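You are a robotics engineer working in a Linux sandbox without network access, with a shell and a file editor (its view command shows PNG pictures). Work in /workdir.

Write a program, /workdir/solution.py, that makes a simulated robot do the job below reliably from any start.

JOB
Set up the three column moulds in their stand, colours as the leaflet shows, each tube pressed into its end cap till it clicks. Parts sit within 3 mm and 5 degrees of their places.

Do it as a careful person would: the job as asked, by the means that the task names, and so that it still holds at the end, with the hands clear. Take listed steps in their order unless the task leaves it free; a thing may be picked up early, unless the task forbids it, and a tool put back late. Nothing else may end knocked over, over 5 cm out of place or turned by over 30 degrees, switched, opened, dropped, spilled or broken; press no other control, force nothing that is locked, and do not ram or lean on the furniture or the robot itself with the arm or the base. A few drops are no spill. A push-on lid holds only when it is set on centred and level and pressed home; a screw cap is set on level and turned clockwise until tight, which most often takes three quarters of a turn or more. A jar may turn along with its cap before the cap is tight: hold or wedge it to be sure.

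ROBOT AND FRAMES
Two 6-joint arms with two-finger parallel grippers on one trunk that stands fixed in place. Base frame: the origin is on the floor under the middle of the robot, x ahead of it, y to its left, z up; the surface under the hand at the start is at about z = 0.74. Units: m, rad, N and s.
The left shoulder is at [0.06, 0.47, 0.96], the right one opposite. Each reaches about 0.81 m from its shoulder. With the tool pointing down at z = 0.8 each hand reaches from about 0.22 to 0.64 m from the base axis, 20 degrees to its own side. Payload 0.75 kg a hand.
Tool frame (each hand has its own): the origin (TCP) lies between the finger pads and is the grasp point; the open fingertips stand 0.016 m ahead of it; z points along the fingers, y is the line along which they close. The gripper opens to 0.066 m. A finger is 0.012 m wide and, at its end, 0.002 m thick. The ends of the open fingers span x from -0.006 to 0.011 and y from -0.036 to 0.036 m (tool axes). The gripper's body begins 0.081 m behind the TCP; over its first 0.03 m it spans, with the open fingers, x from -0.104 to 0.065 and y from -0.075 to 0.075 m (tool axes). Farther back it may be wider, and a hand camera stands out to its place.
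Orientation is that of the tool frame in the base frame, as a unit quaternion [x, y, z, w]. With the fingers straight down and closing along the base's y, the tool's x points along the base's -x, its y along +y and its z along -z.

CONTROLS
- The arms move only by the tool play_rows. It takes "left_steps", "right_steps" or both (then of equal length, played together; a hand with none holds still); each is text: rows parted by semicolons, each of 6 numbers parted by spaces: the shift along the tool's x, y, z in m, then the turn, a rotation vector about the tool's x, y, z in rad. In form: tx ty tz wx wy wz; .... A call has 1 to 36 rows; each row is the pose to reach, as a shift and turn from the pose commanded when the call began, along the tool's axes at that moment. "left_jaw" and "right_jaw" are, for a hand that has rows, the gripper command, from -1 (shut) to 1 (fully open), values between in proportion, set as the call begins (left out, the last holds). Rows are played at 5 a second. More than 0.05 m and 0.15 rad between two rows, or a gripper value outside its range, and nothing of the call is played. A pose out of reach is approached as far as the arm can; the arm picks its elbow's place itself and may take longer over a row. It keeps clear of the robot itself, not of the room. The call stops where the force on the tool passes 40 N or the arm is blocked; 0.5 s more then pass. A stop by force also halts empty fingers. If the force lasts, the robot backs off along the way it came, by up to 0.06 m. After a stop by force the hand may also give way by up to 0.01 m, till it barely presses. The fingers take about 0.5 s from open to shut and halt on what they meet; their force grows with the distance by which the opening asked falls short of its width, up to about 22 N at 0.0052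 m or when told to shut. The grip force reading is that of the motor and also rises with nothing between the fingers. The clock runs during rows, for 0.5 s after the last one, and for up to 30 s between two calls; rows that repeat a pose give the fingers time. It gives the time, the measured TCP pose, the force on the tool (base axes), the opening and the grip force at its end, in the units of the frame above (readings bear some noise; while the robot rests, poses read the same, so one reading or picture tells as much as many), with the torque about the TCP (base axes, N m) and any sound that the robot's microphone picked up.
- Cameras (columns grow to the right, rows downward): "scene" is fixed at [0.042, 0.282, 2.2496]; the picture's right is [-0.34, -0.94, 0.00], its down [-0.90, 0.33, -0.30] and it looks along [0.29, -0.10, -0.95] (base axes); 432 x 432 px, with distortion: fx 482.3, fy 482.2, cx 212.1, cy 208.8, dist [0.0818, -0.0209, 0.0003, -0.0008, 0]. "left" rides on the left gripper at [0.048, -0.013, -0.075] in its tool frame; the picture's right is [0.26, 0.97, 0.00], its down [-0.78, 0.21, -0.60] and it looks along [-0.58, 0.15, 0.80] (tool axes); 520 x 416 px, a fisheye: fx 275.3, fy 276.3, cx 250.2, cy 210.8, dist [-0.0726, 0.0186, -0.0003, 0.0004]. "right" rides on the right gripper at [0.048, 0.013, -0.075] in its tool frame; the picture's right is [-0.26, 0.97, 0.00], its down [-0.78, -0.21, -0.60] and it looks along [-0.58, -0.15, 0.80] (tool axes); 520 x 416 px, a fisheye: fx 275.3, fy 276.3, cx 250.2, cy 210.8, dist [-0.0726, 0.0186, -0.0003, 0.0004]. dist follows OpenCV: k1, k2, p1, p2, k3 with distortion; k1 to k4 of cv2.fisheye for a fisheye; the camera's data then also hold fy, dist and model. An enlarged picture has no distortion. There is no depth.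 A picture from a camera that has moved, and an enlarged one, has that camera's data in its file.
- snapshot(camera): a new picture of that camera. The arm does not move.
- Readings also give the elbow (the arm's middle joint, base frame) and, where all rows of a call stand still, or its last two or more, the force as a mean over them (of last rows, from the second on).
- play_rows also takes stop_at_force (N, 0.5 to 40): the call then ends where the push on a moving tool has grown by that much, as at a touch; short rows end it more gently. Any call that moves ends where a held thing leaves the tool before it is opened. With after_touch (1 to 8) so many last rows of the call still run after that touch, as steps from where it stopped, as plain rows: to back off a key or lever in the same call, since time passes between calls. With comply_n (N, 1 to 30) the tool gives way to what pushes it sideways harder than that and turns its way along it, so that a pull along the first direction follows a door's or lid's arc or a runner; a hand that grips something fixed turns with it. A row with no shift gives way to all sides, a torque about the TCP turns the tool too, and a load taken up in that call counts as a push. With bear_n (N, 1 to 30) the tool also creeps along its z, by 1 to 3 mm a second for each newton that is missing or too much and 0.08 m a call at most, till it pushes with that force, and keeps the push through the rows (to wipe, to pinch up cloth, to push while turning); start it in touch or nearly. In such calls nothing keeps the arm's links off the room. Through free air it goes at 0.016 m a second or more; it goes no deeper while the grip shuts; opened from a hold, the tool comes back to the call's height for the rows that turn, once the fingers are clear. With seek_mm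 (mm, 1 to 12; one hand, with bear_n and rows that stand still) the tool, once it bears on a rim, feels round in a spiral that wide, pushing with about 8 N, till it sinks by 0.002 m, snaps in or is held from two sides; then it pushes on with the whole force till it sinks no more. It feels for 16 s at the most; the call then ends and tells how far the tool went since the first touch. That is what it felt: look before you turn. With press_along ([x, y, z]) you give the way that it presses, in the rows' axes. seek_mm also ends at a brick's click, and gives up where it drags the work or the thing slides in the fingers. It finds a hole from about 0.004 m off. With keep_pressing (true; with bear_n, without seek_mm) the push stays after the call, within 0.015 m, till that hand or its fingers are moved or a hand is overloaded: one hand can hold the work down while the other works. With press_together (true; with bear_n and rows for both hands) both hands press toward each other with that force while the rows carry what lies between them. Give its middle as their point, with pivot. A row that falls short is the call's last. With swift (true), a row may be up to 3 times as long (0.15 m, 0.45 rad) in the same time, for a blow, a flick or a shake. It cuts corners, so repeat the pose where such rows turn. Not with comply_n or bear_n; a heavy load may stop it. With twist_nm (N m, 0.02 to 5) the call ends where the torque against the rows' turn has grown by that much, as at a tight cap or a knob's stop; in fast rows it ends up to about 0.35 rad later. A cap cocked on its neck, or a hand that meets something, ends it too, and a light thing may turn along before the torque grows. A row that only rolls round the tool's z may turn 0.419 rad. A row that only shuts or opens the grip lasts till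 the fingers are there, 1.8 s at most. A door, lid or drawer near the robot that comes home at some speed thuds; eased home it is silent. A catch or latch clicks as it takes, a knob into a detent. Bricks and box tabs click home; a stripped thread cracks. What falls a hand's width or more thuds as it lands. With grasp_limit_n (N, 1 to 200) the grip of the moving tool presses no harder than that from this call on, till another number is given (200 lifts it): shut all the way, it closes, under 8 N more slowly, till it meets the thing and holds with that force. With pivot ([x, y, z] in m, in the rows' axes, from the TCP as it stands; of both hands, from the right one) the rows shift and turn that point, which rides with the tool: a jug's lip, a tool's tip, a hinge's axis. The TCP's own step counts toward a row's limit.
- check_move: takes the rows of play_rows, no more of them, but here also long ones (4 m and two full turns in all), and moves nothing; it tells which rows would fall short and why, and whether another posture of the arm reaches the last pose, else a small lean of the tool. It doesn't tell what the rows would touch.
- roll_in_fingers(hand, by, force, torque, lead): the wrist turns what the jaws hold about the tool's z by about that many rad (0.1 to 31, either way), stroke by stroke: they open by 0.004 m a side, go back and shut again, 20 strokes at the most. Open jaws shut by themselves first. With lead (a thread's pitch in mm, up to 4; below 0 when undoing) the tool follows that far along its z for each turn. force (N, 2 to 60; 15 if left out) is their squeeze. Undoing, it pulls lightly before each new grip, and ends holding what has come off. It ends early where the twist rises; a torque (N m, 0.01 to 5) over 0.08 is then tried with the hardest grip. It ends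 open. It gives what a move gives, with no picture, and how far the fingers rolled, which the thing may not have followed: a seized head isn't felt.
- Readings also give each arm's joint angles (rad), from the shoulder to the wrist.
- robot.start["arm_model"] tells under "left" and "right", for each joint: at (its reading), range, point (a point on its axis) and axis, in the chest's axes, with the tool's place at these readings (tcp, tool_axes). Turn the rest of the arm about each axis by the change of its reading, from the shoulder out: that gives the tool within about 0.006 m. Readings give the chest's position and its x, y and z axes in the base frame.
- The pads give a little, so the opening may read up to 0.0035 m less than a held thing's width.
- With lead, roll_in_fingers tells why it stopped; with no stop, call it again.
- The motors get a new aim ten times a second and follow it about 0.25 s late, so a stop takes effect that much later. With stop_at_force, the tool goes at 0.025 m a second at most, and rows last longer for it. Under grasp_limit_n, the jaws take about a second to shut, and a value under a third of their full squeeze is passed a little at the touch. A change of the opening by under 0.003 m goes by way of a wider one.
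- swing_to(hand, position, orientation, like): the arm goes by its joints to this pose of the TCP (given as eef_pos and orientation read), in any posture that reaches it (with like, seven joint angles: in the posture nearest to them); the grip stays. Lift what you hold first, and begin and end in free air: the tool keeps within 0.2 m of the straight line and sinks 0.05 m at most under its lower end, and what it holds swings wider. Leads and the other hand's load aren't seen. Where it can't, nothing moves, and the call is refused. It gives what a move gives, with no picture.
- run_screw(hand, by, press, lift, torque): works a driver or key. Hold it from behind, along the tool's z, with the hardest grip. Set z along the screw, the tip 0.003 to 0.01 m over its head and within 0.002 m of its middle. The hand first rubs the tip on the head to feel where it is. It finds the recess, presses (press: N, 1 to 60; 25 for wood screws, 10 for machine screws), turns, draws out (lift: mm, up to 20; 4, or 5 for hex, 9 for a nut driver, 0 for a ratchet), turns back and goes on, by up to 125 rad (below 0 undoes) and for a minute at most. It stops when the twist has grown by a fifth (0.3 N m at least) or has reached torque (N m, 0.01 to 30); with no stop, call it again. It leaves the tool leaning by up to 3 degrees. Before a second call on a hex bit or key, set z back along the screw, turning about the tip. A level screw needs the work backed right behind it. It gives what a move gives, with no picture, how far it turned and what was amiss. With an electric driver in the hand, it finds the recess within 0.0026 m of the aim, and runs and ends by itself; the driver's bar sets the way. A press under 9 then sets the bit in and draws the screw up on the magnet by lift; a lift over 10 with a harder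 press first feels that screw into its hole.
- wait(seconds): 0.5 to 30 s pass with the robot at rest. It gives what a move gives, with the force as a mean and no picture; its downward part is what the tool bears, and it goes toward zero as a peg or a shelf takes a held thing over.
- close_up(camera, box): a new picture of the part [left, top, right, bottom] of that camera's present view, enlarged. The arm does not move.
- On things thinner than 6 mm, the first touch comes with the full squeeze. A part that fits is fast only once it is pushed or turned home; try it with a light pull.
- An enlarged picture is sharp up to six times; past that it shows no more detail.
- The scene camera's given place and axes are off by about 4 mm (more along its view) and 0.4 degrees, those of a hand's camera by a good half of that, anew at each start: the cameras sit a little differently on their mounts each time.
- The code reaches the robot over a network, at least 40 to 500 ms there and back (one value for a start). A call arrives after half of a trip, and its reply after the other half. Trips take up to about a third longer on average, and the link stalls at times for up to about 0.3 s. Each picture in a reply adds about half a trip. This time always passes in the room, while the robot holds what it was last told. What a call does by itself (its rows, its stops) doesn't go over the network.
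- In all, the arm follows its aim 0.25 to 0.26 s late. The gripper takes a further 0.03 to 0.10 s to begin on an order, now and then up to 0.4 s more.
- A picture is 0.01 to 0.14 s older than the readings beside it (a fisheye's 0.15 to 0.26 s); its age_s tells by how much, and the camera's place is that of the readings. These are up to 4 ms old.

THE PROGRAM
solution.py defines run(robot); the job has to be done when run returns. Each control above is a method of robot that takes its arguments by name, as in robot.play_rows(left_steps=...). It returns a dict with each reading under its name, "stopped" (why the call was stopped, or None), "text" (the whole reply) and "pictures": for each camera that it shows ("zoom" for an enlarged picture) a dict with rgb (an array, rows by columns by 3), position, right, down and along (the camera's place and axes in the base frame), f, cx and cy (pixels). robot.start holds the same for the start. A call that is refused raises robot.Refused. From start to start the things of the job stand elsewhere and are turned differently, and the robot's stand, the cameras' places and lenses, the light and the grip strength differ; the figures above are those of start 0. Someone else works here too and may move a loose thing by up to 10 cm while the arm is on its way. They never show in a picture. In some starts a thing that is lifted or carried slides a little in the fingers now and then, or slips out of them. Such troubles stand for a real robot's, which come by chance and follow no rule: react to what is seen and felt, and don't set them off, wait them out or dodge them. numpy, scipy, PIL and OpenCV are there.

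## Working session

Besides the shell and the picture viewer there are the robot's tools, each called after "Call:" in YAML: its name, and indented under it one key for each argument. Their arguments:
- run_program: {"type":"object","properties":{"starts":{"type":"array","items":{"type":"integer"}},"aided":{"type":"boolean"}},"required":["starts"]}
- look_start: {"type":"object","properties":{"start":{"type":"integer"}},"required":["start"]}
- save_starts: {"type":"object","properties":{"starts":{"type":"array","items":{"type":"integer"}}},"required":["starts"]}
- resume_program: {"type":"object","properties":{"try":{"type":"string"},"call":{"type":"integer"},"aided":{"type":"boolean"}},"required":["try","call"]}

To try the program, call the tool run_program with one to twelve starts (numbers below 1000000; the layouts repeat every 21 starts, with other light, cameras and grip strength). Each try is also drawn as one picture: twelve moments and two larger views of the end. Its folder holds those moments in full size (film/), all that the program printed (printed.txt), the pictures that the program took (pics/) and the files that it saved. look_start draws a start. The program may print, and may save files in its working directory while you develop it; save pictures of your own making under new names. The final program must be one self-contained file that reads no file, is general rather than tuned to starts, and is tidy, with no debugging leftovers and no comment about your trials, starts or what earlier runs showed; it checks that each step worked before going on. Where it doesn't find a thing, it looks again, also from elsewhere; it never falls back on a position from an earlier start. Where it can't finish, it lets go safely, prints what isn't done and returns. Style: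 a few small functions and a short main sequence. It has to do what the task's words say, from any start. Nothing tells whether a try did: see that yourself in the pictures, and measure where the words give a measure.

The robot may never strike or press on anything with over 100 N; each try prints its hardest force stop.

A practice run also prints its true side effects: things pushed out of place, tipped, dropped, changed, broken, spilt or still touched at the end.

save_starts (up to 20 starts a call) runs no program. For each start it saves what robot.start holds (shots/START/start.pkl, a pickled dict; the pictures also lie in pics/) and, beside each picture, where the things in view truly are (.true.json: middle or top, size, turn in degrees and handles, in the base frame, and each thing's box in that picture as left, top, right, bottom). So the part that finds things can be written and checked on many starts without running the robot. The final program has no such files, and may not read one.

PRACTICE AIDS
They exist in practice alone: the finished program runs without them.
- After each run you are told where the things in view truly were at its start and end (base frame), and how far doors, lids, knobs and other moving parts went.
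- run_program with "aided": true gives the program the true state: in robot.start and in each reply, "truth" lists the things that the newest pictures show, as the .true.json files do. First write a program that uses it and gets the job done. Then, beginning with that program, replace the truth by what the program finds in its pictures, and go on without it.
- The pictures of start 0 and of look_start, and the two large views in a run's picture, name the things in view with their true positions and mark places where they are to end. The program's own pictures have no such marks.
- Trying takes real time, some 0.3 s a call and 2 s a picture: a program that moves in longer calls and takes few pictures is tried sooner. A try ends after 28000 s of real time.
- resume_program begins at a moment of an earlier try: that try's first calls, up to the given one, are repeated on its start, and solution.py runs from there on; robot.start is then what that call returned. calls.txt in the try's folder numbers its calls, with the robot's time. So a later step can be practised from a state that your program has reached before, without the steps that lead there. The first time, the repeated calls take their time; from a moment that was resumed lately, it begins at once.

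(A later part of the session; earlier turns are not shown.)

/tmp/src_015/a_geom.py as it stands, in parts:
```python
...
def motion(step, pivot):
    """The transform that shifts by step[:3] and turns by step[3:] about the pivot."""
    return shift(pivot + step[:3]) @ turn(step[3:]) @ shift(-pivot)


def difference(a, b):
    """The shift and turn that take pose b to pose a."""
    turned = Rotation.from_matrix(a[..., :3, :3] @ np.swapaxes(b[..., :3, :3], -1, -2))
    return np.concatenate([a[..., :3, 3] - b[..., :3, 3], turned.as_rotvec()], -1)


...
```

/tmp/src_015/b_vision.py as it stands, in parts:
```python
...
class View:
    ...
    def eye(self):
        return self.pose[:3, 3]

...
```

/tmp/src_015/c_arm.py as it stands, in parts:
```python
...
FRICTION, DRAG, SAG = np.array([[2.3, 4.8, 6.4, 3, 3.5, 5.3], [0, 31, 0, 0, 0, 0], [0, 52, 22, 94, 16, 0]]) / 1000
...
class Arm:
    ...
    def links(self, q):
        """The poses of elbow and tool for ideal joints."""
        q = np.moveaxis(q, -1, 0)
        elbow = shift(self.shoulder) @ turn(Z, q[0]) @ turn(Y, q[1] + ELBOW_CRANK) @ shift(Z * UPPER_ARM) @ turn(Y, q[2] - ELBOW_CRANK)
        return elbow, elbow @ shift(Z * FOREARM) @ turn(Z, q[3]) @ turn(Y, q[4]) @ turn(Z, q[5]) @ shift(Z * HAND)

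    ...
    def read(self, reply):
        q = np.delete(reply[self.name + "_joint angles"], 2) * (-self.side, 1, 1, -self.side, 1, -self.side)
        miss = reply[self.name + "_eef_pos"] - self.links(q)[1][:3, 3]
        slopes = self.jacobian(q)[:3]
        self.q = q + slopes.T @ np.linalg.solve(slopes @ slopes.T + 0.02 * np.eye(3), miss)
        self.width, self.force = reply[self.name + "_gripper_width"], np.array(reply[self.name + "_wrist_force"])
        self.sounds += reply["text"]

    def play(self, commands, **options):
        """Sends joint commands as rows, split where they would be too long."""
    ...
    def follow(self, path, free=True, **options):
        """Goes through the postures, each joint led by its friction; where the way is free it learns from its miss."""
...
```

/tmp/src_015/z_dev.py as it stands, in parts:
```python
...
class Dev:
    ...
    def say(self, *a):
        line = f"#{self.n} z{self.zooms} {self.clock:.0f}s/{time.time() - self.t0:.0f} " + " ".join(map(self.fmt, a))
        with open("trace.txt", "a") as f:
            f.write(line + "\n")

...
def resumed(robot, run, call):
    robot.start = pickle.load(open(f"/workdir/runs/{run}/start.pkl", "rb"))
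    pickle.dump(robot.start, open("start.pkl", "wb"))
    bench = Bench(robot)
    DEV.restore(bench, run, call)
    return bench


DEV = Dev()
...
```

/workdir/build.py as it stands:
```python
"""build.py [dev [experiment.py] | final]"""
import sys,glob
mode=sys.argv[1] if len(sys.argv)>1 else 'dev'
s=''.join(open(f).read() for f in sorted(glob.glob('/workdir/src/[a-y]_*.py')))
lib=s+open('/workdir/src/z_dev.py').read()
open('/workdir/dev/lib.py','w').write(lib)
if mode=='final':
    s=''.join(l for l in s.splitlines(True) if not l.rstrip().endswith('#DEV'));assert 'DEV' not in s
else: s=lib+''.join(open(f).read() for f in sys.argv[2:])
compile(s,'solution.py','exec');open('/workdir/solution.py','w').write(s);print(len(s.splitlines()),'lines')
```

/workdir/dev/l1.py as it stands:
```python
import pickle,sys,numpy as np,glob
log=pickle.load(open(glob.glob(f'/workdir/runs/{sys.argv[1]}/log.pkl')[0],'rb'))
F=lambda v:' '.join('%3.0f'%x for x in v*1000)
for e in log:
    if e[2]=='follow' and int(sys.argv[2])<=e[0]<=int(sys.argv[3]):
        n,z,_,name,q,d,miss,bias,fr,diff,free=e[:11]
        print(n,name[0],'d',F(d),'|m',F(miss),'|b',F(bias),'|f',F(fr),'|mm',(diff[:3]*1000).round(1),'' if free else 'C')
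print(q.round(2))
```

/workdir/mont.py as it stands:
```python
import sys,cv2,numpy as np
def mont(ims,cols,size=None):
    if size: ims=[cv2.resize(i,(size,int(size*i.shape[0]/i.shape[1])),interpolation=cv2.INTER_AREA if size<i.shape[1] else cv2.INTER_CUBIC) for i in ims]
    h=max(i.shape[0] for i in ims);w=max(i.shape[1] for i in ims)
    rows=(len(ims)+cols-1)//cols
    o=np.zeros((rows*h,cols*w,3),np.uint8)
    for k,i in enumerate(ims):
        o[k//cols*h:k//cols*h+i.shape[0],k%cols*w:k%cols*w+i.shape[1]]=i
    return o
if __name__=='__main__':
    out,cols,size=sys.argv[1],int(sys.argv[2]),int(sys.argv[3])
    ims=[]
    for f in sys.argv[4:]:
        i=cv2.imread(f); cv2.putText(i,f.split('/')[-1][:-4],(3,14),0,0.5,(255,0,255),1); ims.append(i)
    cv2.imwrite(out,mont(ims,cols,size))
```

```bash
cd /workdir/dev && python3 l1.py 015_start6 325 357; python3 l1.py 015_start6 436 470; python3 l1.py 015_start6 157 210
```

```text
326 r d 450 114 -581 148 -1269 -1523 |m  -2  -4  19   2 -10   5 |b   0 -33  -8  -3  -1   0 |f   4  25   7   2   3   5 |mm [0.4 0.5 4.4] 
329 r d  -6  18  28 -20 -35  43 |m   3  -2   6  -8  -3   8 |b   0 -33  -8  -3  -1   0 |f   4  24   6   2   3   5 |mm [ 1.5 -1.   0.4] 
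330 r d   3  -3   8  -7  -5   7 |m   1  11 -18  14  11 -16 |b   0 -33  -8  -3  -1   0 |f   3  24   6   2   3   6 |mm [-0.1 -1.1  2.3] 
331 r d   0  10 -16  14   9 -17 |m  -1   5  -4  -5   0   9 |b   0 -33  -8  -3  -1   0 |f   3  21   5   2   3   5 |mm [-1.2  0.3  1.4] 
332 r d  -2   3  -0  -0  -5   3 |m  -0  -9  10   7  -3  -6 |b   0 -33  -8  -3  -1   0 |f   3  22   6   2   3   5 |mm [ 1.1  0.5 -1.6] 
333 r d   1  -5   4   1   5   2 |m   0  -4  -6   3   5  -1 |b   0 -33  -8  -3  -1   0 |f   3  20   6   2   3   5 |mm [-0.1  0.3 -5.2] 
336 r d  -0  -5  26 -24 -21  29 |m  -1   9  -0   2   3  -3 |b   0 -33  -8  -3  -1   0 |f   3  21   5   2   3   5 |mm [-1.   0.8  6.9] C
339 r d -10 -29  49 -11 -16  58 |m  -1  -3   0  -1   0  -1 |b   0 -33  -8  -3  -1   0 |f   3  21   5   2   3   5 |mm [-0.4  0.6 -1.9] 
340 r d  -1  -3   2  -3  -1   1 |m   1   3 -13  11   9 -13 |b   0 -33  -8  -3  -1   0 |f   3  22   5   2   3   5 |mm [ 0.1 -0.7 -1.8] 
341 r d   1   4 -14   9  10 -11 |m  -3   1  10   3  -8   0 |b   0 -33  -8  -3  -1   0 |f   3  21   4   1   3   4 |mm [-0.7  0.9  4.7] 
342 r d  -2   3   6  -1  -3   5 |m   1   3  10 -14  -3  13 |b   0 -33  -8  -3  -1   0 |f   3  21   4   2   2   4 |mm [-0.   0.5  5.7] 
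343 r d  -1   2  13 -10  -8   7 |m   4  -1  13 -10  -6  11 |b   0 -33  -8  -3  -1   0 |f   3  22   4   2   2   5 |mm [ 2.6 -1.5  3.8] 
346 r d  12  44 -94  58  64 -107 |m   1  -2   5   4  -3  -6 |b   0 -33  -8  -3  -1   0 |f   3  22   5   2   3   5 |mm [ 1.  -0.5  0.4] 
347 r d   1   2  -4   5   4  -7 |m  -0   2  -2  -5   3   7 |b   0 -33  -8  -3  -1   0 |f   3  21   5   2   3   5 |mm [-0.6  0.7  0.5] 
350 r d  -2  -1  39 -34 -31  44 |m  -2  11 -10   8   6  -8 |b   0 -33  -8  -3  -1   0 |f   3  22   5   2   3   5 |mm [-1.2  0.2  5. ] C
353 r d  -1  36 -97  83  72 -121 |m   0  10 -20  15  10 -15 |b   0 -33  -8  -3  -1   0 |f   3  22   5   2   3   5 |mm [-0.2 -1.6 -2.3] 
354 r d  -1  10 -27  23   8 -25 |m  -1   9 -16  -2   4   0 |b   0 -33  -8  -3  -1   0 |f   3  24   6   3   3   5 |mm [-1.5 -0.3 -0.6] 
355 r d  -2   6 -11   5  -2  -8 |m  -2  -0 -11  14  12 -14 |b   0 -33  -8  -3  -1   0 |f   3  26   7   3   4   5 |mm [-0.7  1.4 -2.6] 
356 r d  -2  -0 -11  13  12 -13 |m   1   1  -7   9   1 -13 |b   0 -33  -8  -3  -1   0 |f   3  26   8   3   3   6 |mm [ 0.7 -1.2 -2.1] 
357 r d   1   2 -10   7   3 -11 |m   1  -2  -1  -1  -1   5 |b   0 -33  -8  -3  -1   0 |f   3  26   8   3   3   6 |mm [ 0.5 -0.7 -2.2] 
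[ 0.95  0.95  0.58 -0.59  0.64 -2.5 ]
436 r d -320 357 -943 533 -334 -1792 |m  -2  -2   3   3  -4   1 |b   0 -29  -8  -1  -1   0 |f   2  23   7   2   3   4 |mm [-0.4  0.4 -0.3] 
439 r d  -3  15  30  -3 -39  10 |m  -2   2  -1   2   1  -2 |b   0 -30  -8  -1  -1   0 |f   2  23   7   2   3   4 |mm [-0.9  0.9  1.2] 
440 r d  -2   3  -1   0   2  -0 |m  -0  -4   5   0  -8  -2 |b   0 -30  -8  -1  -1   0 |f   3  23   6   2   3   4 |mm [-0.1 -0.3 -1.2] 
441 r d   0  -3   5  -2  -7   1 |m  -0  -3   4   4  -0  -1 |b   0 -30  -8  -1  -1   0 |f   3  22   6   2   2   4 |mm [1.  0.2 0.2] 
442 r d   0  -3   4   2   0   2 |m   1  -2   3  -5   3   2 |b   0 -30  -8  -1  -1   0 |f   3  23   6   2   2   4 |mm [0.4 1.  0. ] 
443 r d  -0  -2   3  -2   2  -1 |m  -0  -2   4   5  -4   1 |b   0 -30  -8  -1  -1   0 |f   3  24   7   2   2   4 |mm [ 0.5 -0.4 -0.1] 
446 r d   0  -1   2   3  -3   3 |m   1   9  -7   3   3  -1 |b   0 -30  -8  -1  -1   0 |f   3  24   7   2   2   4 |mm [-0.3 -1.3  3.1] 
447 r d   1   9  -7   3   3  -1 |m  -1   4  -4  -3  -1   5 |b   0 -30  -8  -1  -1   0 |f   3  22   6   2   2   4 |mm [-1.5  0.2  0.8] 
448 r d  -2   4  -3   0  -2   0 |m  -0  -3  -1   0   3  -6 |b   0 -30  -8  -1  -1   0 |f   3  23   7   2   2   4 |mm [ 0.3  0.6 -1.8] 
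449 r d   0  -3  -1  -2   4  -2 |m  -0   4 -14   4  10  -3 |b   0 -30  -8  -1  -1   0 |f   3  22   7   2   2   4 |mm [-0.3 -0.8 -2.2] 
450 r d   0   4 -14   4  11  -2 |m   0   2  -2  -0  -4  -1 |b   0 -30  -8  -1  -1   0 |f   3  21   7   1   2   4 |mm [-0.6 -0.9  0. ] 
453 r d   0   1  -1  -0  -4   0 |m  -0  -0  -1  -4   2   0 |b   0 -30  -8  -1  -1   0 |f   3  22   8   1   2   4 |mm [-0.4  0.8 -0.4] 
454 r d  -1  -1  -1  -2   2  -2 |m   2   0  -1  -1   0   2 |b   0 -30  -8  -1  -1   0 |f   3  22   8   2   2   4 |mm [ 0.7 -1.1 -0.4] 
455 r d   2   0  -1   0  -0  -0 |m   1   0   5  -3   2   3 |b   0 -30  -8  -1  -1   0 |f   2  22   8   2   2   4 |mm [0.7 0.7 2.2] 
456 r d   0  -0   5  -1   1  -0 |m   0  -0   3   1  -4  -0 |b   0 -30  -8  -1  -1   0 |f   2  22   7   2   2   4 |mm [ 0.  -0.5  0.5] 
459 r d   1   2  31  -5 -33   8 |m  -2   3   0   3  -4   1 |b   0 -30  -8  -1  -1   0 |f   2  22   8   1   2   4 |mm [-0.9  0.1  1.5] C
462 r d  -3  -2  -6   6   9   1 |m   1  -1   1  -6   0   1 |b   0 -30  -8  -1  -1   0 |f   2  22   8   1   2   4 |mm [-0.1  0.5 -0.5] 
463 r d   0  -2   2  -4  -0  -2 |m   0   6 -11  -0   3   4 |b   0 -30  -8  -1  -1   0 |f   2  22   8   1   2   4 |mm [-1.  -1.2 -0. ] 
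464 r d  -0   6 -10   3   2  -1 |m  -0  -2   4  -3  -8   0 |b   0 -30  -8  -1  -1   0 |f   2  20   7   1   2   4 |mm [-0.7 -0.  -0.2] 
465 r d  -0  -1   4  -3  -8   0 |m  -0  -1   4   3  -1   0 |b   0 -30  -8  -1  -1   0 |f   2  20   7   1   1   4 |mm [0.6 0.2 1.1] 
466 r d  -0  -1   4   2  -1   2 |m  -0  -1   2   2  -2   2 |b   0 -30  -8  -1  -1   0 |f   2  20   7   1   1   4 |mm [ 0.2 -0.2 -0. ] 
469 r d   1   4  17  -4 -20   4 |m  -0  -5  -8   6   2  -8 |b   0 -30  -8  -1  -1   0 |f   2  21   7   1   1   4 |mm [-0.1 -1.2 -5.8] C
[ 0.74  0.6   1.02 -0.16  0.83  0.25]
158 l d  -2  32  -0  13 -28 -22 |m   3   5 -10  -6   9   3 |b   0 -31  -7   3  -0   0 |f   4  23   9   4   4   6 |mm [-1.1 -1.2  0.7] 
159 l d   3   5 -10  -6   8   3 |m  -3  -2  -3   1  -0  -3 |b   0 -31  -7   3  -0   0 |f   4  24   9   4   4   6 |mm [ 0.6  2.2 -2.7] 
160 l d  -3  -2  -3   1  -0  -3 |m   0  -2  11   1  -4   1 |b   0 -31  -7   3  -0   0 |f   4  24  10   4   4   6 |mm [ 1.  -1.3  2.4] 
161 l d   0  -2  11   1  -4   1 |m  -2  -1  -5  -3   1  -6 |b   0 -31  -7   3  -0   0 |f   4  24   9   4   4   6 |mm [ 0.5  2.  -2.3] 
162 l d  -2  -1  -5  -3   1  -6 |m  -1  -2  10   3  -8  -1 |b   0 -31  -7   3  -0   0 |f   4  24   9   4   4   5 |mm [1.  0.2 1.8] 
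165 l d  -0  -4  15   1 -13  -1 |m  -0  -1  -4  -1   6   1 |b   0 -31  -7   3  -0   0 |f   4  25   8   4   3   5 |mm [ 0.1 -0.1 -1.7] 
168 l d  -0  11   5   6 -11 -12 |m   1 -12   1  -1  -0   2 |b   0 -31  -7   3  -0   0 |f   4  25   8   4   3   5 |mm [-1.2  0.2 -6.9] C
171 l d  -0   6  25  18 -36 -33 |m   0   3   6  -0  -6  -7 |b   0 -31  -7   3  -0   0 |f   4  25   8   4   3   5 |mm [ 0.6 -0.4  3.5] C
172 l d   0   0   0   0   0   0 |m   1  -0   1   0  -1  -0 |b   0 -31  -7   3  -0   0 |f   4  25   8   4   3   5 |mm [-0.1 -0.3  0.3] C
174 l d  -0 -47 -45 -27  82  51 |m   0   1   6   0  -3   2 |b   0 -31  -7   3  -0   0 |f   4  25   8   4   3   5 |mm [ 0.5 -0.8  2.8] 
177 l d  92 -78 202 342 480 -932 |m  -3   0  -8   0   4   4 |b   0 -28  -6   5   0   0 |f   4  23   8   4   3   5 |mm [ 0.   1.9 -2. ] 
179 r d -105 -219 445  57 -129 -197 |m   2 -15   7  -1  -1   7 |b   0 -28  -7   5  -0   0 |f   4  18   7   2   3   6 |mm [ 1.8 -0.4 -6.4] 
181 l d  -2  32   6   9 -26 -30 |m   4   2  -5  -2  -0   3 |b   0 -28  -6   5   0   0 |f   3  23   7   4   2   5 |mm [-1.5 -1.2  0.1] 
183 l d   5  31   8   0 -30 -29 |m  -1  -3   5  -0  -0  -3 |b   0 -28  -6   5   0   0 |f   3  24   7   4   2   5 |mm [ 1.   0.  -0.1] 
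185 l d  -1 -60 -24  -5  59  59 |m   1   2  -0   3   2  -4 |b   0 -28  -6   5   0   0 |f   3  23   7   4   2   5 |mm [-0.2 -0.9  0.3] 
186 l d -71  51 -301 -889 -833 2038 |m   1  -3   1   5  -6  -4 |b   0 -33  -8  -0  -1   0 |f   3  25   7   4   3   5 |mm [-1.7 -0.7 -2.9] 
189 l d   5   5  46 -14 -66  -4 |m  -0  -5   8  -4  -1   5 |b   0 -33  -8  -0  -1   0 |f   3  24   7   4   3   5 |mm [ 1.3 -0.3 -0.4] 
190 l d  -1  -6   8  -1  -1   0 |m   1  -4   1  -8   0   3 |b   0 -33  -8  -0  -1   0 |f   3  23   8   4   3   5 |mm [ 0.4  0.2 -2.3] 
191 l d  -0  -4   1  -3  -0  -2 |m  -0   9 -17   3  12  -0 |b   0 -33  -8  -0  -1   0 |f   3  24   8   4   3   5 |mm [-0.6  0.7  0.6] 
194 l d  -0  14   5   1 -16   2 |m  -2  -5   9   2  -6  -3 |b   0 -33  -8  -0  -1   0 |f   3  22   7   4   3   5 |mm [ 1.1  0.3 -0.8] C
199 l d  -2  29  61  -8 -91   3 |m  -0   3   4   1  -5  -2 |b   0 -33  -8  -0  -1   0 |f   3  22   7   4   3   5 |mm [ 0.1 -0.2  2.9] 
200 l d   0   3   4  -0  -5   0 |m  -1  -1   5   7  -8  -5 |b   0 -33  -8  -0  -1   0 |f   3  23   7   4   3   5 |mm [-0.3  0.   0.1] 
201 l d  -0  -1   5   1  -8   2 |m   1  -0   2  -0   4  -0 |b   0 -33  -8  -0  -1   0 |f   3  22   7   4   4   5 |mm [ 0.1 -1.1  1. ] 
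202 l d   1  -0   2  -0   4  -0 |m   1   0   1  -8 -12  12 |b   0 -33  -8  -0  -1   0 |f   3  22   7   4   4   5 |mm [-0.8  1.1 -0.9] 
203 l d  -1   0   2  -0 -13   1 |m   1   0   6  -4  -7   1 |b   0 -33  -8  -0  -1   0 |f   3  22   7   4   3   5 |mm [-0.1 -0.5  1.8] 
206 l d  -2  -3  56  -3 -75   5 |m  -1   3   2  -1   2  -0 |b   0 -33  -8  -0  -1   0 |f   2  22   8   4   3   5 |mm [1.5 0.1 3.4] C
209 l d  -1  32   2  -4 -26  -2 |m  -1   6  -4   5   5  -0 |b   0 -33  -8  -0  -1   0 |f   2  22   8   4   3   5 |mm [0.5 0.  3.5] C
210 l d  -1  15  -1   2  -8   2 |m  -0   7  10   6   0  -9 |b   0 -33  -8  -0  -1   0 |f   2  22   8   4   3   5 |mm [ 1.7 -2.2  9.2] C
[-0.81  0.96  0.91 -0.08  0.41  0.1 ]
```

```bash
cd /workdir/dev && grep "^#313 \|^#400 \|^#512 " ../runs/015_start0/trace.txt | cut -d' ' -f1,4- | cut -c1-170; python3 ld.py 015_start0 3 520 136:rod 137:rod 158:rod 159:rod 202:rod 203:rod
```

```text
#313 steady 136 left s0.00 n0 <0.0 0.0 0.0|0.0 -0.0 -0.0>
#313 steady 137 right s0.00 n0 <0.0 0.0 0.0|-0.0 -0.0 -0.0>
#313 SETBACK the teal rod can't be made out over its place
#400 steady 158 left s0.74 n387 <0.7 2.7 0.6|-0.6 0.3 0.4>
#400 steady 159 right s0.00 n0 <0.0 0.0 0.0|0.0 -0.0 0.0>
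#400   target 158 white tube fit[(551.6 121.8 763.3 t0.6) s0.92 n185] <-0.6 -0.9 0.3|-0.3 0.1 -0.0>
#400   view 158 teal rod fit[(553.5 122.8 763.4 t1.2) s0.64 n21] <1.2 -0.5 1.2|-1.1 0.6 0.0> <2.1 2.1 0.6|1.1 1.1 0.1>
#400 PLACED teal rod <1.2 -0.5 1.2|-1.1 0.6 0.0> true(552 117 838 t0)
#400 STATE
#400 plan yellow rod plan[0.8 left h138 lean48 goal (551.6 49.9 762.2 t0.0)]
#400 travel left spare 0.003 rows 18
#512 steady 202 left s0.62 n317 <-0.5 1.3 0.0|-0.2 0.2 0.1>
#512 steady 203 right s0.69 n391 <-0.5 2.1 0.7|-0.2 -0.0 -0.1>
#512   target 202 teal rod fit[(553.8 123.1 763.4 t1.6) s0.08 n-5] <1.0 1.0 -0.0|-0.3 0.3 -0.0>
#512   target 203 teal rod fit[(553.5 122.8 763.4 t1.2) s0.00 n0] <0.0 0.0 -0.0|-0.0 -0.0 0.0>
#512   view 202 teal guide fit[(555.2 125.0 909.8 t3.0) s0.76 n115] <-0.4 -0.8 -0.2|-2.5 1.8 -0.0> <0.2 0.2 0.4|0.8 0.8 0.1>
#512   view 203 teal guide fit[(555.6 124.9 910.5 t0.6) s0.78 n112] <-0.0 -0.8 0.5|-0.1 -0.3 0.0> <0.2 0.6 0.6|0.4 0.4 0.1>
#512 OFF teal guide rod <0.5 -0.2 3.8|-0.4 -0.1 0.0> true(557 121 921 t1)
```

View /tmp/m.png

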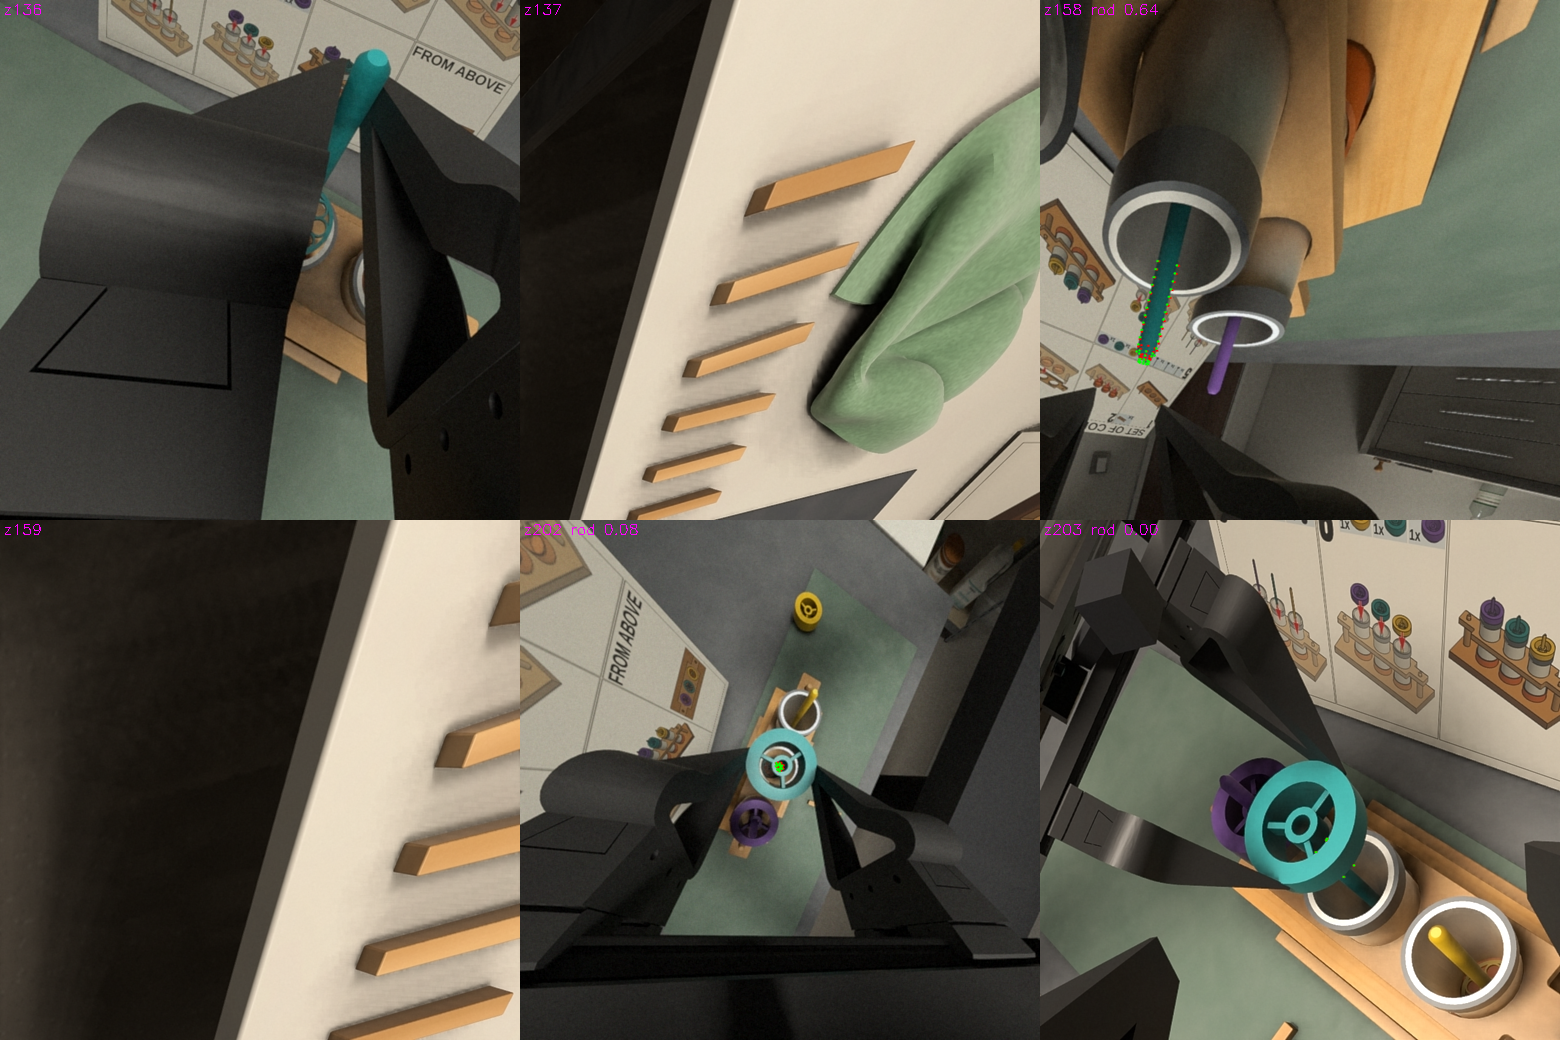

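```bash
cd /workdir && cat > dev/x5.py <<'EOF'
def experiment(robot):
    bench=resumed(robot,'013_start6',101)
    arm=bench.arms[0];arm.friction=FRICTION
    arm.follow([arm.q-np.array([0,.06,0,0,0,0])])
    F=lambda v:' '.join('%3.0f'%x for x in v*1000)
    def go(tag,cmds,**k):
        q=arm.q;arm.play(cmds,**k);DEV.say(tag,F(arm.command-arm.q))
    c=arm.command.copy();E=np.eye(6)
    for k in range(6): go('tiny',[c+(k%2)*2e-5*E[0]]*2)
    for k in range(6): go('tinylong',[c+(i%2)*2e-5*E[0] for i in range(20)])
    for k in range(10):
        go('slow',list(np.linspace(arm.command,c+(-1)**k*.004*E[0],25)))
    for k in range(10):
        go('fast',[c+(-1)**k*.004*E[0]]*2)
        if k>5:
            arm.read(robot.wait(seconds=15));DEV.say('  wait',F(arm.command-arm.q))
    for k in range(10):
        go('fasthold',[c+(-1)**k*.004*E[0]]*20)
    for k in range(10):
        go('fasttiny',[c+(-1)**k*.004*E[0]]*2)
        go('   tiny',[arm.command+2e-5*E[0]]*2)
EOF
python3 build.py dev dev/x5.py
```

```text
1274 lines
```

Call:
resume_program:
  try: "013_start6"
  call: 101

```text
start 6: the program ran to its end; ended at 463 s after 67 calls; force stops 0; side effects: none; picture: runs/016_start6/film.png
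truly, at the start (base frame, m): yoke middle [0.397, 0.02, 0.765], turned -90.0 degrees; end cap middle [0.397, 0.235, 0.761], turned -90.0 degrees; pull-through rod middle [0.491, -0.393, 0.824], turned 149.0 degrees; rod guide middle [0.622, -0.307, 0.759], turned 114.0 degrees; end cap middle [0.397, 0.321, 0.761], turned -90.0 degrees; pull-through rod middle [0.615, -0.459, 0.815], turned 66.0 degrees; rod guide middle [0.321, -0.366, 0.756], turned 8.0 degrees; end cap middle [0.397, 0.407, 0.761], turned -90.0 degrees; pull-through rod middle [0.345, -0.215, 0.824], turned -93.0 degrees; rod guide middle [0.424, -0.296, 0.759], turned 104.0 degrees; mould tube middle [0.542, 0.235, 0.804], turned 90.0 degrees; mould tube middle [0.542, 0.321, 0.804], turned 90.0 degrees; mould tube middle [0.635, 0.527, 0.795], turned -167.0 degrees; column mould board middle [0.482, 0.02, 0.749], turned -90.0 degrees; column stand middle [0.552, 0.02, 0.793], turned -90.0 degrees
truly, at the end (base frame, m): yoke middle [0.397, 0.02, 0.765], turned -90.0 degrees; end cap middle [0.552, -0.053, 0.771], turned -159.0 degrees; pull-through rod middle [0.491, -0.393, 0.824], turned 149.0 degrees; rod guide middle [0.622, -0.307, 0.759], turned 114.0 degrees; end cap middle [0.397, 0.321, 0.761], turned -90.0 degrees; pull-through rod middle [0.615, -0.459, 0.815], turned 66.0 degrees; rod guide middle [0.321, -0.366, 0.756], turned 8.0 degrees; end cap middle [0.397, 0.407, 0.761], turned -90.0 degrees; pull-through rod middle [0.345, -0.215, 0.824], turned -93.0 degrees; rod guide middle [0.424, -0.296, 0.759], turned 104.0 degrees; mould tube middle [0.542, 0.235, 0.804], turned 90.0 degrees; mould tube middle [0.542, 0.321, 0.804], turned 90.0 degrees; mould tube middle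 [0.635, 0.527, 0.795], turned -167.0 degrees; column stand middle [0.552, 0.02, 0.793], turned -90.0 degrees; column mould board middle [0.482, 0.02, 0.749], turned -90.0 degrees; leaflet middle [0.793, 0.003, 0.873], turned -93.0 degrees
```

```bash
cd /workdir && cut -d' ' -f4- runs/016_start6/trace.txt | pr -2 -t -w 90
```

```text
tiny   0 -21  -7  -3   1   5		     fast  -1 -24  14  -7 -10  10
tiny   1 -21  -7  -3   1   5		       wait   0 -24  11	 -8  -7	 10
tiny   1 -21  -5  -3   0   5		     fasthold	1 -23  11   4  -9  -3
tiny   1 -21  -5  -3  -0   5		     fasthold  -1 -23  10  -8  -8  10
tiny   1 -21  -5  -3  -0   5		     fasthold	2 -23	9   2  -9  -2
tiny   1 -21  -5  -3  -0   5		     fasthold	0 -23	8  -7  -8  10
tinylong   1 -20  -5  -3  -0   5	     fasthold	1 -24  11   2  -9  -3
tinylong   2 -20  -3  -5  -1   5	     fasthold	0 -24  13 -12 -11  17
tinylong   2 -20  -3  -5  -1   5	     fasthold	2 -24  15  -1 -12   2
tinylong   2 -19  -3  -5  -1   5	     fasthold  -1 -24  15 -10 -12  14
tinylong   2 -19  -3  -0  -1  -0	     fasthold	1 -24  14   2 -12  -2
tinylong   2 -18  -5  -0  -1  -0	     fasthold  -1 -25  18 -12 -13  16
slow   2 -18   0   6  -6  -5		     fasttiny	2 -25  18  -1 -13   2
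slow  -2 -19   2  -3  -6   5		     	tiny   1 -25  19  -1 -13   2
slow   2 -19   4   4  -8  -5		     fasttiny  -1 -25  18 -10 -13  14
slow  -1 -19   6  -8  -8  12		     	tiny  -1 -25  18 -10 -13  14
slow   3 -20   7   2  -7  -2		     fasttiny	0 -25  18  -0 -13  -2
slow  -2 -19   7  -5  -8   9		     	tiny   0 -25  18  -0 -13  -2
slow   2 -20   7   6  -9  -7		     fasttiny  -2 -25  18  -8 -13  12
slow  -2 -20   5  -5  -5   7		     	tiny  -1 -25  18  -8 -13  12
slow   2 -20   6   2  -8  -3		     fasttiny	2 -26  19  -0 -12  -2
slow  -2 -20   6  -7  -8   9		     	tiny   2 -26  19  -0 -12  -2
fast   1 -20   6   6  -8  -5		     fasttiny  -2 -25  18  -7 -13  10
fast  -1 -20   6  -5  -8   7		     	tiny  -2 -25  17  -7 -12  10
fast   2 -20   6   6  -7  -5		     fasttiny	2 -25  14   4 -11  -5
fast  -2 -20   6  -7  -8  10		     	tiny   2 -25  14   4 -11  -5
fast   2 -20   7   4  -8  -5		     fasttiny  -2 -25  14  -7 -11  10
fast  -2 -20   7  -7  -8   9		     	tiny  -2 -25  13  -7 -11  10
fast   2 -20   7   4  -7  -3		     fasttiny	1 -25  13   2 -11  -2
  wait	 0 -21	 9   6	-9  -3		     	tiny   1 -25  13   2 -11  -2
fast  -2 -21   9  -8  -9  12		     fasttiny  -1 -25  13 -10 -11  14
  wait	-0 -22	13  -8	-9  12		     	tiny  -1 -25  13 -10 -11  14
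fast   0 -22  13   4  -9  -3		     END {'play_rows': 71, 'wait': 23}
  wait	-1 -23	13   6 -11  -5
```

```bash
cd /workdir && cat > dev/x5.py <<'EOF'
def experiment(robot):
    bench=resumed(robot,'013_start6',101)
    arm=bench.arms[0];arm.friction=FRICTION
    arm.follow([arm.q-np.array([0,.1,0,0,0,0])])
    C=[arm.links(arm.command)[1]]
    def go(step):
        new=motion(np.array(step,float),C[0][:3,3])@C[0]
        row=" ".join(f"{v:.7f}" for v in difference(inv(C[0])@new,np.eye(4)));C[0]=new
        arm.read(robot.play_rows(left_steps=row))
    for ax,h,n in ((5,.002,30),(3,.002,30),(4,-.002,30),(0,-.00025,28),(2,.00025,20)):
        p=arm.links(arm.q)[1];q=arm.q;out=[]
        for k in range(n):
            go(np.eye(6)[ax]*h);out.append(np.r_[difference(arm.links(arm.q)[1],p)*(10,10,10,1,1,1),arm.q-q]*1000)
        DEV.say('axis',ax,h)
        for name,r in zip('x y z rx ry rz q0 q1 q2 q3 q4 q5'.split(),np.array(out).T): DEV.say('%3s'%name,' '.join('%3.0f'%x for x in r))
EOF
python3 build.py dev dev/x5.py
```

```text
1268 lines
```

Call:
resume_program:
  try: "013_start6"
  call: 101

```text
start 6: the program ran to its end; ended at 346 s after 139 calls; force stops 0; side effects: none; picture: runs/017_start6/film.png
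truly, at the start (base frame, m): yoke middle [0.397, 0.02, 0.765], turned -90.0 degrees; end cap middle [0.397, 0.235, 0.761], turned -90.0 degrees; pull-through rod middle [0.491, -0.393, 0.824], turned 149.0 degrees; rod guide middle [0.622, -0.307, 0.759], turned 114.0 degrees; end cap middle [0.397, 0.321, 0.761], turned -90.0 degrees; pull-through rod middle [0.615, -0.459, 0.815], turned 66.0 degrees; rod guide middle [0.321, -0.366, 0.756], turned 8.0 degrees; end cap middle [0.397, 0.407, 0.761], turned -90.0 degrees; pull-through rod middle [0.345, -0.215, 0.824], turned -93.0 degrees; rod guide middle [0.424, -0.296, 0.759], turned 104.0 degrees; mould tube middle [0.542, 0.235, 0.804], turned 90.0 degrees; mould tube middle [0.542, 0.321, 0.804], turned 90.0 degrees; mould tube middle [0.635, 0.527, 0.795], turned -167.0 degrees; column mould board middle [0.482, 0.02, 0.749], turned -90.0 degrees; column stand middle [0.552, 0.02, 0.793], turned -90.0 degrees
truly, at the end (base frame, m): yoke middle [0.397, 0.02, 0.765], turned -90.0 degrees; end cap middle [0.552, -0.053, 0.771], turned -159.0 degrees; pull-through rod middle [0.491, -0.393, 0.824], turned 149.0 degrees; rod guide middle [0.622, -0.307, 0.759], turned 114.0 degrees; end cap middle [0.397, 0.321, 0.761], turned -90.0 degrees; pull-through rod middle [0.615, -0.459, 0.815], turned 66.0 degrees; rod guide middle [0.321, -0.366, 0.756], turned 8.0 degrees; end cap middle [0.397, 0.407, 0.761], turned -90.0 degrees; pull-through rod middle [0.345, -0.215, 0.824], turned -93.0 degrees; rod guide middle [0.424, -0.296, 0.759], turned 104.0 degrees; mould tube middle [0.542, 0.235, 0.804], turned 90.0 degrees; mould tube middle [0.542, 0.321, 0.804], turned 90.0 degrees; mould tube middle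 [0.635, 0.527, 0.795], turned -167.0 degrees; column stand middle [0.552, 0.02, 0.793], turned -90.0 degrees; column mould board middle [0.482, 0.02, 0.749], turned -90.0 degrees; leaflet middle [0.793, 0.003, 0.873], turned -93.0 degrees
```

```bash
cd /workdir && cut -d' ' -f4- runs/017_start6/trace.txt
```

```text
axis 5 0.002
  x  -0   1   9  10  10  14  14  15  13  13  16  16  16  19  25  24  22  31  30  29  29  27  25  25  24  21  20  19  18  25
  y  -1  -2   4   3  -0   2   2   1  -1  -2   1   0  -0   4  -0  -1  -1   3   2   2   2  -2  -3  -3  -4  -2  -3  -4  -4   5
  z   3   6  10  13  15  16  16  17  17  18  16  17  18  15  13  11  10  12  10   9   9   8   6   5   5  -5  -4  -3  -4  -6
 rx  -2  -2  -3  -2  -3  -4  -4  -5  -4  -4  -4  -5  -5  -3  -6  -5  -6  -9  -9  -8  -8  -8  -8  -8  -8  -0  -1  -2  -2  -3
 ry   1  -1   3   1   0   2   3   3   1   1   5   5   4   5  -5  -4  -4  -3  -3  -3  -2  -3  -1  -1  -1  -3  -2  -1  -1   4
 rz   1  -1   7   6   6  10  13  13  13  13  20  20  20  26  28  28  28  36  36  36  37  43  44  44  43  51  51  51  51  61
 q0   0   0   0   0  -0  -0  -0  -1  -1  -2  -2  -2  -2  -3  -5  -5  -5  -5  -5  -5  -6  -8  -9  -9  -9 -12 -12 -12 -12 -13
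 q1  -0  -0  -0  -0   0   0   1   0   1   1   0   1   1   0   0   0  -0  -0   0   0  -0  -0  -0  -0  -0  -0  -0  -0  -0  -0
 q2  -0  -0  -2  -4  -4  -5  -6  -5  -5  -6  -6  -6  -6  -6  -1  -0   1   1   1   2   1   2   2   3   2   3   3   3   3   3
 q3  -2  -4   7   9   9  14  17  17  21  21  33  33  33  45  49  49  47  57  57  57  59  75  75  75  75 108 106 105 105 120
 q4  -0  -0  -0   0  -0  -0  -0  -2  -2  -3  -3  -3  -3  -3 -19 -18 -19 -23 -23 -23 -23 -26 -26 -26 -26 -26 -26 -26 -26 -26
 q5   0   4 -14 -14 -14 -22 -28 -28 -31 -31 -49 -49 -49 -63 -63 -63 -61 -77 -77 -77 -80 -99 -101 -101 -101 -132 -132 -132 -132 -155
axis 3 0.002
  x  -0   1   1  -0  -1  -1  -6  -1  -1  -0  -2  -2   4   4   3  -3  -3  -2  -1  -2  -2  -2   2   2   2  -8  -9  -9  -9  -5
  y  -1   1   0   0  -1  -2   7  -0  -1  -3  -2  -4  -4  -5  -5  -3  -4  -5  -3  -4  -5  -6  -1  -1  -2  -1  -4  -5  -4   2
  z   2  -0   1   2   3   4  -3  31  34  35  35  35  60  62  62  55  57  58  56  57  58  59  57  57  58  67  69  71  70  66
 rx   1   6   6   6   7   7  18  17  16  16  16  16  22  22  22  29  29  29  34  33  33  34  37  37  38  49  49  48  48  53
 ry  -2  -6  -6  -6  -7  -7  -3  -5  -5  -5  -5  -6  -7  -7  -7 -10 -10 -10 -13 -13 -13 -13 -15 -15 -17 -12 -12 -12 -12 -14
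 rz  -1   0   0  -0  -1  -1   1   0   0   0   0  -0   2   2   2  -5  -5  -5  -3  -4  -4  -4  -3  -3  -3  -2  -3  -3  -3  -2
 q0  -0  -2  -2  -2  -2  -2  -3  -3  -4  -4  -4  -4  -5  -5  -5  -5  -5  -5  -6  -7  -7  -7  -7  -7  -7 -10 -10 -10 -10 -10
 q1  -0  -0  -0  -0  -0  -0  -0  -0  -0   0  -1  -0   0   0   0   0   0   1   1   1   1   2   2   2   1   2   2   2   2   3
 q2  -0  -0  -1  -1  -1  -1  -6 -15 -16 -17 -16 -17 -28 -29 -29 -29 -29 -31 -31 -31 -31 -33 -33 -33 -33 -44 -45 -46 -46 -46
 q3   2  16  16  16  18  18  39  42  42  42  42  42  61  61  61  61  61  61  74  74  74  74  82  82  84 103 103 103 103 112
 q4  -0  -0  -0   1   1   1  14  22  21  22  21  22  35  35  35  40  40  40  41  41  41  43  43  43  43  63  64  64  64  65
 q5   0  -9  -9  -9  -9  -9 -28 -31 -31 -31 -31 -31 -47 -47 -47 -38 -38 -38 -47 -47 -47 -47 -52 -52 -52 -70 -70 -70 -70 -75
axis 4 -0.002
  x   0   1   1   1   4   3   3   3   3  12   6   5   4   4  11   6   5  12   9   7   6  10  10  13  12  11   8   6   7   6
  y  -3  -4  -6  -6 -14 -14 -16 -16 -16 -11 -12 -12 -12 -10 -10 -14 -13 -12 -15 -15 -15  -8  -8 -11 -11 -11  -7  -6 -10 -10
  z  14  16  18  19  27  26  24  23  22   1  -9 -12 -14 -15 -13 -18 -20 -12 -21 -23 -25 -29 -30 -46 -48 -50 -69 -71 -68 -70
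 rx  -0  -1  -1  -1  -0  -1  -1  -1  -1  -2  -1  -1  -0   0   3   3   3   5   5   6   6  12  12   6   6   6   7   8  10  10
 ry  -0  -1  -1  -1 -10 -10 -10 -10 -10 -18 -17 -16 -16 -16 -25 -25 -24 -31 -31 -31 -31 -35 -35 -42 -42 -42 -40 -40 -49 -48
 rz  -0  -0  -0  -1  -1  -1  -1  -1  -1   1   0   0   0   0  -1  -1  -1  -1  -1  -1  -1  -2  -2  -0   0  -0   0   0  -7  -7
 q0  -0  -0  -1  -1  -2  -2  -3  -3  -3  -2  -3  -3  -3  -3  -4  -5  -5  -5  -6  -6  -6  -6  -6  -7  -7  -7  -7  -7  -7  -7
 q1  -0  -0   0   0   1   1   1   1   1   2   2   1   2   1   1   2   1   1   2   2   2   1   1   1   1   1   1   1   0   1
 q2  -4  -5  -6  -7  -7  -7  -6  -6  -6   3   6   7   7   8   9  10  11  11  12  12  13  14  14  24  26  26  32  33  35  35
 q3   2   2   2   2  10  10  10  10  10  14  14  14  14  14  23  23  23  31  33  33  33  42  42  42  42  42  42  42  38  38
 q4   4   3   4   5  -2  -2  -3  -3  -3 -19 -21 -21 -21 -21 -26 -27 -28 -31 -33 -33 -33 -33 -33 -52 -54 -54 -57 -58 -63 -63
 q5  -2  -2  -2  -2  -4  -4  -4  -4  -4  -4  -4  -4  -4  -4  -4  -5  -5  -7  -9  -9  -9 -11 -11 -11 -11 -11 -11 -11   3   3
axis 0 -0.00025
  x  -1  -2  -3 -11 -13 -15 -16 -17 -20 -21 -35 -36 -37 -40 -40 -42 -43 -43 -45 -45 -44 -53 -54 -63 -64 -65 -66 -67
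  y   1   1   1   6   6   5   4   4   2   2   7   7   7   5   5   5   6   5   5   5   7  -1   0  11  11  11  11  11
  z  -1  -3  -3 -31 -33 -34 -34 -35 -35 -36 -67 -69 -69 -76 -76 -76 -76 -74 -79 -78 -76 -75 -79 -112 -113 -113 -112 -112
 rx   0   1   1   3   4   4   4   4   4   6   8   8   8   7   7   7   8   7   7   8   8   7   7  11  11  11  11  11
 ry   0   1   1   3   3   3   3   3   3   2   6   7   7   6   7   7   7   6   6   6   5   6   6   9   9   9   9   9
 rz  -0  -0  -0  -2  -2  -2  -2  -2  -3  -3  -3  -3  -3  -2  -2  -2  -2  -2  -2  -2  -2  -1  -1  -1  -1  -1  -1  -1
 q0   0  -0  -0  -0  -1  -1  -1  -1  -2  -2  -3  -3  -3  -4  -4  -4  -4  -4  -5  -5  -5  -7  -7  -7  -7  -7  -7  -7
 q1  -0  -1  -1  -1  -1  -1  -1  -1  -1  -1  -3  -3  -3  -3  -3  -4  -4  -4  -4  -5  -5  -6  -6  -6  -7  -7  -8  -8
 q2   0   2   2  10  10  11  11  12  12  12  23  23  23  26  26  28  28  28  30  30  30  31  33  43  44  44  45  45
 q3   0  -0  -0  -3  -3  -3  -3  -3  -3  -1  -1  -1  -1  -0  -0  -0  -0   0   0   2   2   6   6   6   6   6   6   6
 q4   0  -0  -0  -5  -5  -5  -4  -5  -5  -5 -10 -10 -10 -14 -14 -14 -14 -14 -16 -16 -16 -17 -19 -23 -24 -24 -24 -24
 q5  -0   0   0   4   4   4   4   4   4   4   2   2   2  -0  -0   0   0  -0   0  -1  -1  -7  -7  -7  -7  -7  -7  -7
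axis 2 0.00025
  x  -1  -3  -3  -5  -5  -7  -9 -10  -8  -9  -9 -11 -11 -11 -11 -12 -11 -11 -11 -11
  y  -0  -1  -2  -2  -5  -7  -9 -10 -10 -11 -11 -10 -10  -9 -10 -10 -11 -12 -11 -11
  z   1   4   6   8   9  12  14  17  20  22  23  23  25  29  32  33  36  39  41  44
 rx   0   0  -0  -0  -0  -0  -1  -1  -1  -2  -2  -1  -2  -2  -2  -2  -2  -3  -3  -2
 ry   0   0  -0  -0  -1  -2  -2  -2  -3  -3  -3  -3  -3  -3  -3  -3  -3  -4  -4  -3
 rz  -0  -0  -1  -1  -0  -0  -0  -1  -0  -1  -1  -1  -1  -1  -1  -1  -1  -1  -1  -1
 q0  -0  -0  -0  -1  -1  -2  -2  -2  -2  -2  -3  -3  -3  -3  -3  -3  -3  -3  -3  -3
 q1  -0  -1  -1  -2  -1  -2  -2  -2  -3  -3  -3  -4  -4  -5  -5  -5  -6  -6  -6  -7
 q2   0   1   0   1   0   0   0   0  -0  -0   0   1   1   2   1   1   0   0   0  -0
 q3  -0  -0  -0   0   3   5   5   5   5   5   5   5   5   5   5   5   5   5   5   5
 q4   0   1   0   1   0   0   0   0  -0  -0  -0  -0  -0  -0   0   1   1   1   1   3
 q5  -0  -0  -0  -0  -3  -5  -5  -5  -5  -5  -5  -5  -5  -5  -5  -5  -5  -5  -5  -5
END {'play_rows': 56}
```

```bash
cd /workdir/dev; grep "^#524 \|^#527 " ../runs/015_start6/trace.txt | cut -d' ' -f1,4- | cut -c1-170;grep "^#548 \|^#564 " ../runs/015_start44/trace.txt | cut -d' ' -f1,4- | cut -c1-170; python3 ld.py 015_start6 3 520 215:guide 216:guide 217:guide; cp /tmp/m.png /tmp/a.png;  python3 ld.py 015_start44 3 520 220:guide 227:guide 228:guide; python3 -c "
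import cv2,numpy as np;cv2.imwrite('/tmp/m.png',np.vstack([cv2.imread('/tmp/a.png'),cv2.imread('/tmp/m.png')]))"
```

```text
#524 steady 214 left s0.72 n386 <-1.0 0.2 -0.4|-0.1 -0.1 0.1>
#524 steady 215 right s0.72 n292 <-0.1 -0.6 -0.5|-0.2 -0.4 0.0>
#524   target 214 white tube fit[(545.1 91.4 763.3 t0.4) s0.92 n72] <0.7 -0.3 0.0|0.1 -0.1 0.0>
#524   target 215 white tube fit[(545.5 91.3 763.1 t0.5) s0.77 n104] <0.9 0.1 -0.3|-0.1 -0.2 -0.0>
#524   view 214 purple guide fit[(544.8 92.6 876.0 t3.8) s0.82 n118] <1.1 1.9 1.7|1.0 -3.5 0.0> <0.2 0.5 0.7|0.4 0.4 0.1>
#524   view 215 purple guide fit[(541.3 90.4 874.3 t1.7) s0.63 n74] <-2.4 -0.3 0.1|-0.9 1.6 -0.0> <0.6 0.4 0.1|0.4 0.3 0.1>
#524 OFF purple guide tube <-0.1 -0.3 2.2|-0.1 -0.4 0.0> true(554 93 887 t4)
#527 steady 216 left s0.72 n379 <-0.1 -1.4 1.1|0.3 -0.0 0.0>
#527 steady 217 right s0.63 n219 <-0.2 -0.9 -0.4|-0.1 -0.5 0.2>
#527   target 216 white tube fit[(545.1 91.6 763.3 t0.2) s0.87 n44] <1.1 0.1 0.0|0.0 0.1 0.0>
#527   target 217 white tube fit[(545.4 91.2 763.2 t0.6) s0.63 n64] <1.4 0.9 -0.1|-0.6 0.1 -0.0>
#527   view 216 purple guide fit[(546.5 93.6 871.3 t8.3) s0.83 n106] <2.0 1.5 2.2|4.4 -6.5 0.0> <0.2 0.6 0.7|0.4 0.4 0.1>
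#527   view 217 purple guide fit[(541.4 90.8 866.3 t3.2) s0.66 n71] <-3.0 -1.3 -2.9|-0.5 3.5 0.0> <0.7 0.5 0.1|0.4 0.4 0.1>
#527 OFF purple guide tube <0.5 -1.1 -5.3|2.1 -0.6 0.0> true(556 94 882 t8)
#548 steady 219 left s0.64 n313 <-1.0 0.2 2.7|-0.1 0.0 0.2>
#548 steady 220 right s0.70 n448 <-1.4 -1.3 0.4|0.2 -0.2 -0.0>
#548   target 219 teal rod fit[(497.9 131.9 761.4 t0.3) s0.00 n0] <-0.0 -0.0 0.0|-0.0 0.0 0.0>
#548   target 220 teal rod fit[(498.1 132.0 761.4 t0.4) s0.95 n20] <0.5 0.3 -0.0|-0.1 0.1 0.0>
#548   view 219 teal guide fit[(499.3 135.2 913.7 t3.4) s0.74 n102] <0.4 2.2 2.7|1.7 -2.5 0.0> <0.2 0.6 0.6|0.4 0.4 0.1>
#548   view 220 teal guide fit[(498.9 134.1 912.9 t4.3) s0.70 n95] <-0.0 1.1 1.8|2.6 -2.8 0.0> <0.7 0.5 0.1|0.4 0.4 0.1>
#548 OFF teal guide rod <0.6 2.5 6.5|2.2 -3.1 0.0> true(504 122 923 t4)
#564 steady 227 left s0.64 n323 <-2.1 1.6 1.5|-0.6 -0.2 -0.0>
#564 steady 228 right s0.65 n344 <-1.9 -1.1 0.5|0.3 -0.4 -0.1>
#564   target 227 white tube fit[(498.9 131.5 762.7 t0.4) s0.87 n112] <-0.5 0.7 0.1|-0.2 -0.4 0.0>
#564   target 228 white tube fit[(498.7 131.3 762.8 t0.2) s0.73 n129] <-0.3 -0.2 0.1|0.2 -0.1 -0.0>
#564   view 227 teal guide fit[(501.0 133.3 886.1 t3.6) s0.76 n108] <-0.1 1.2 -0.0|0.5 -1.8 0.0> <0.2 0.5 0.6|0.3 0.4 0.1>
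#564   view 228 teal guide fit[(503.5 134.5 882.3 t1.5) s0.66 n78] <2.4 2.3 -3.8|-1.7 2.2 -0.0> <0.9 0.7 0.1|0.4 0.4 0.1>
#564 OFF teal guide tube <1.3 -0.0 10.9|-0.5 -1.3 0.0> true(505 121 896 t4)
```

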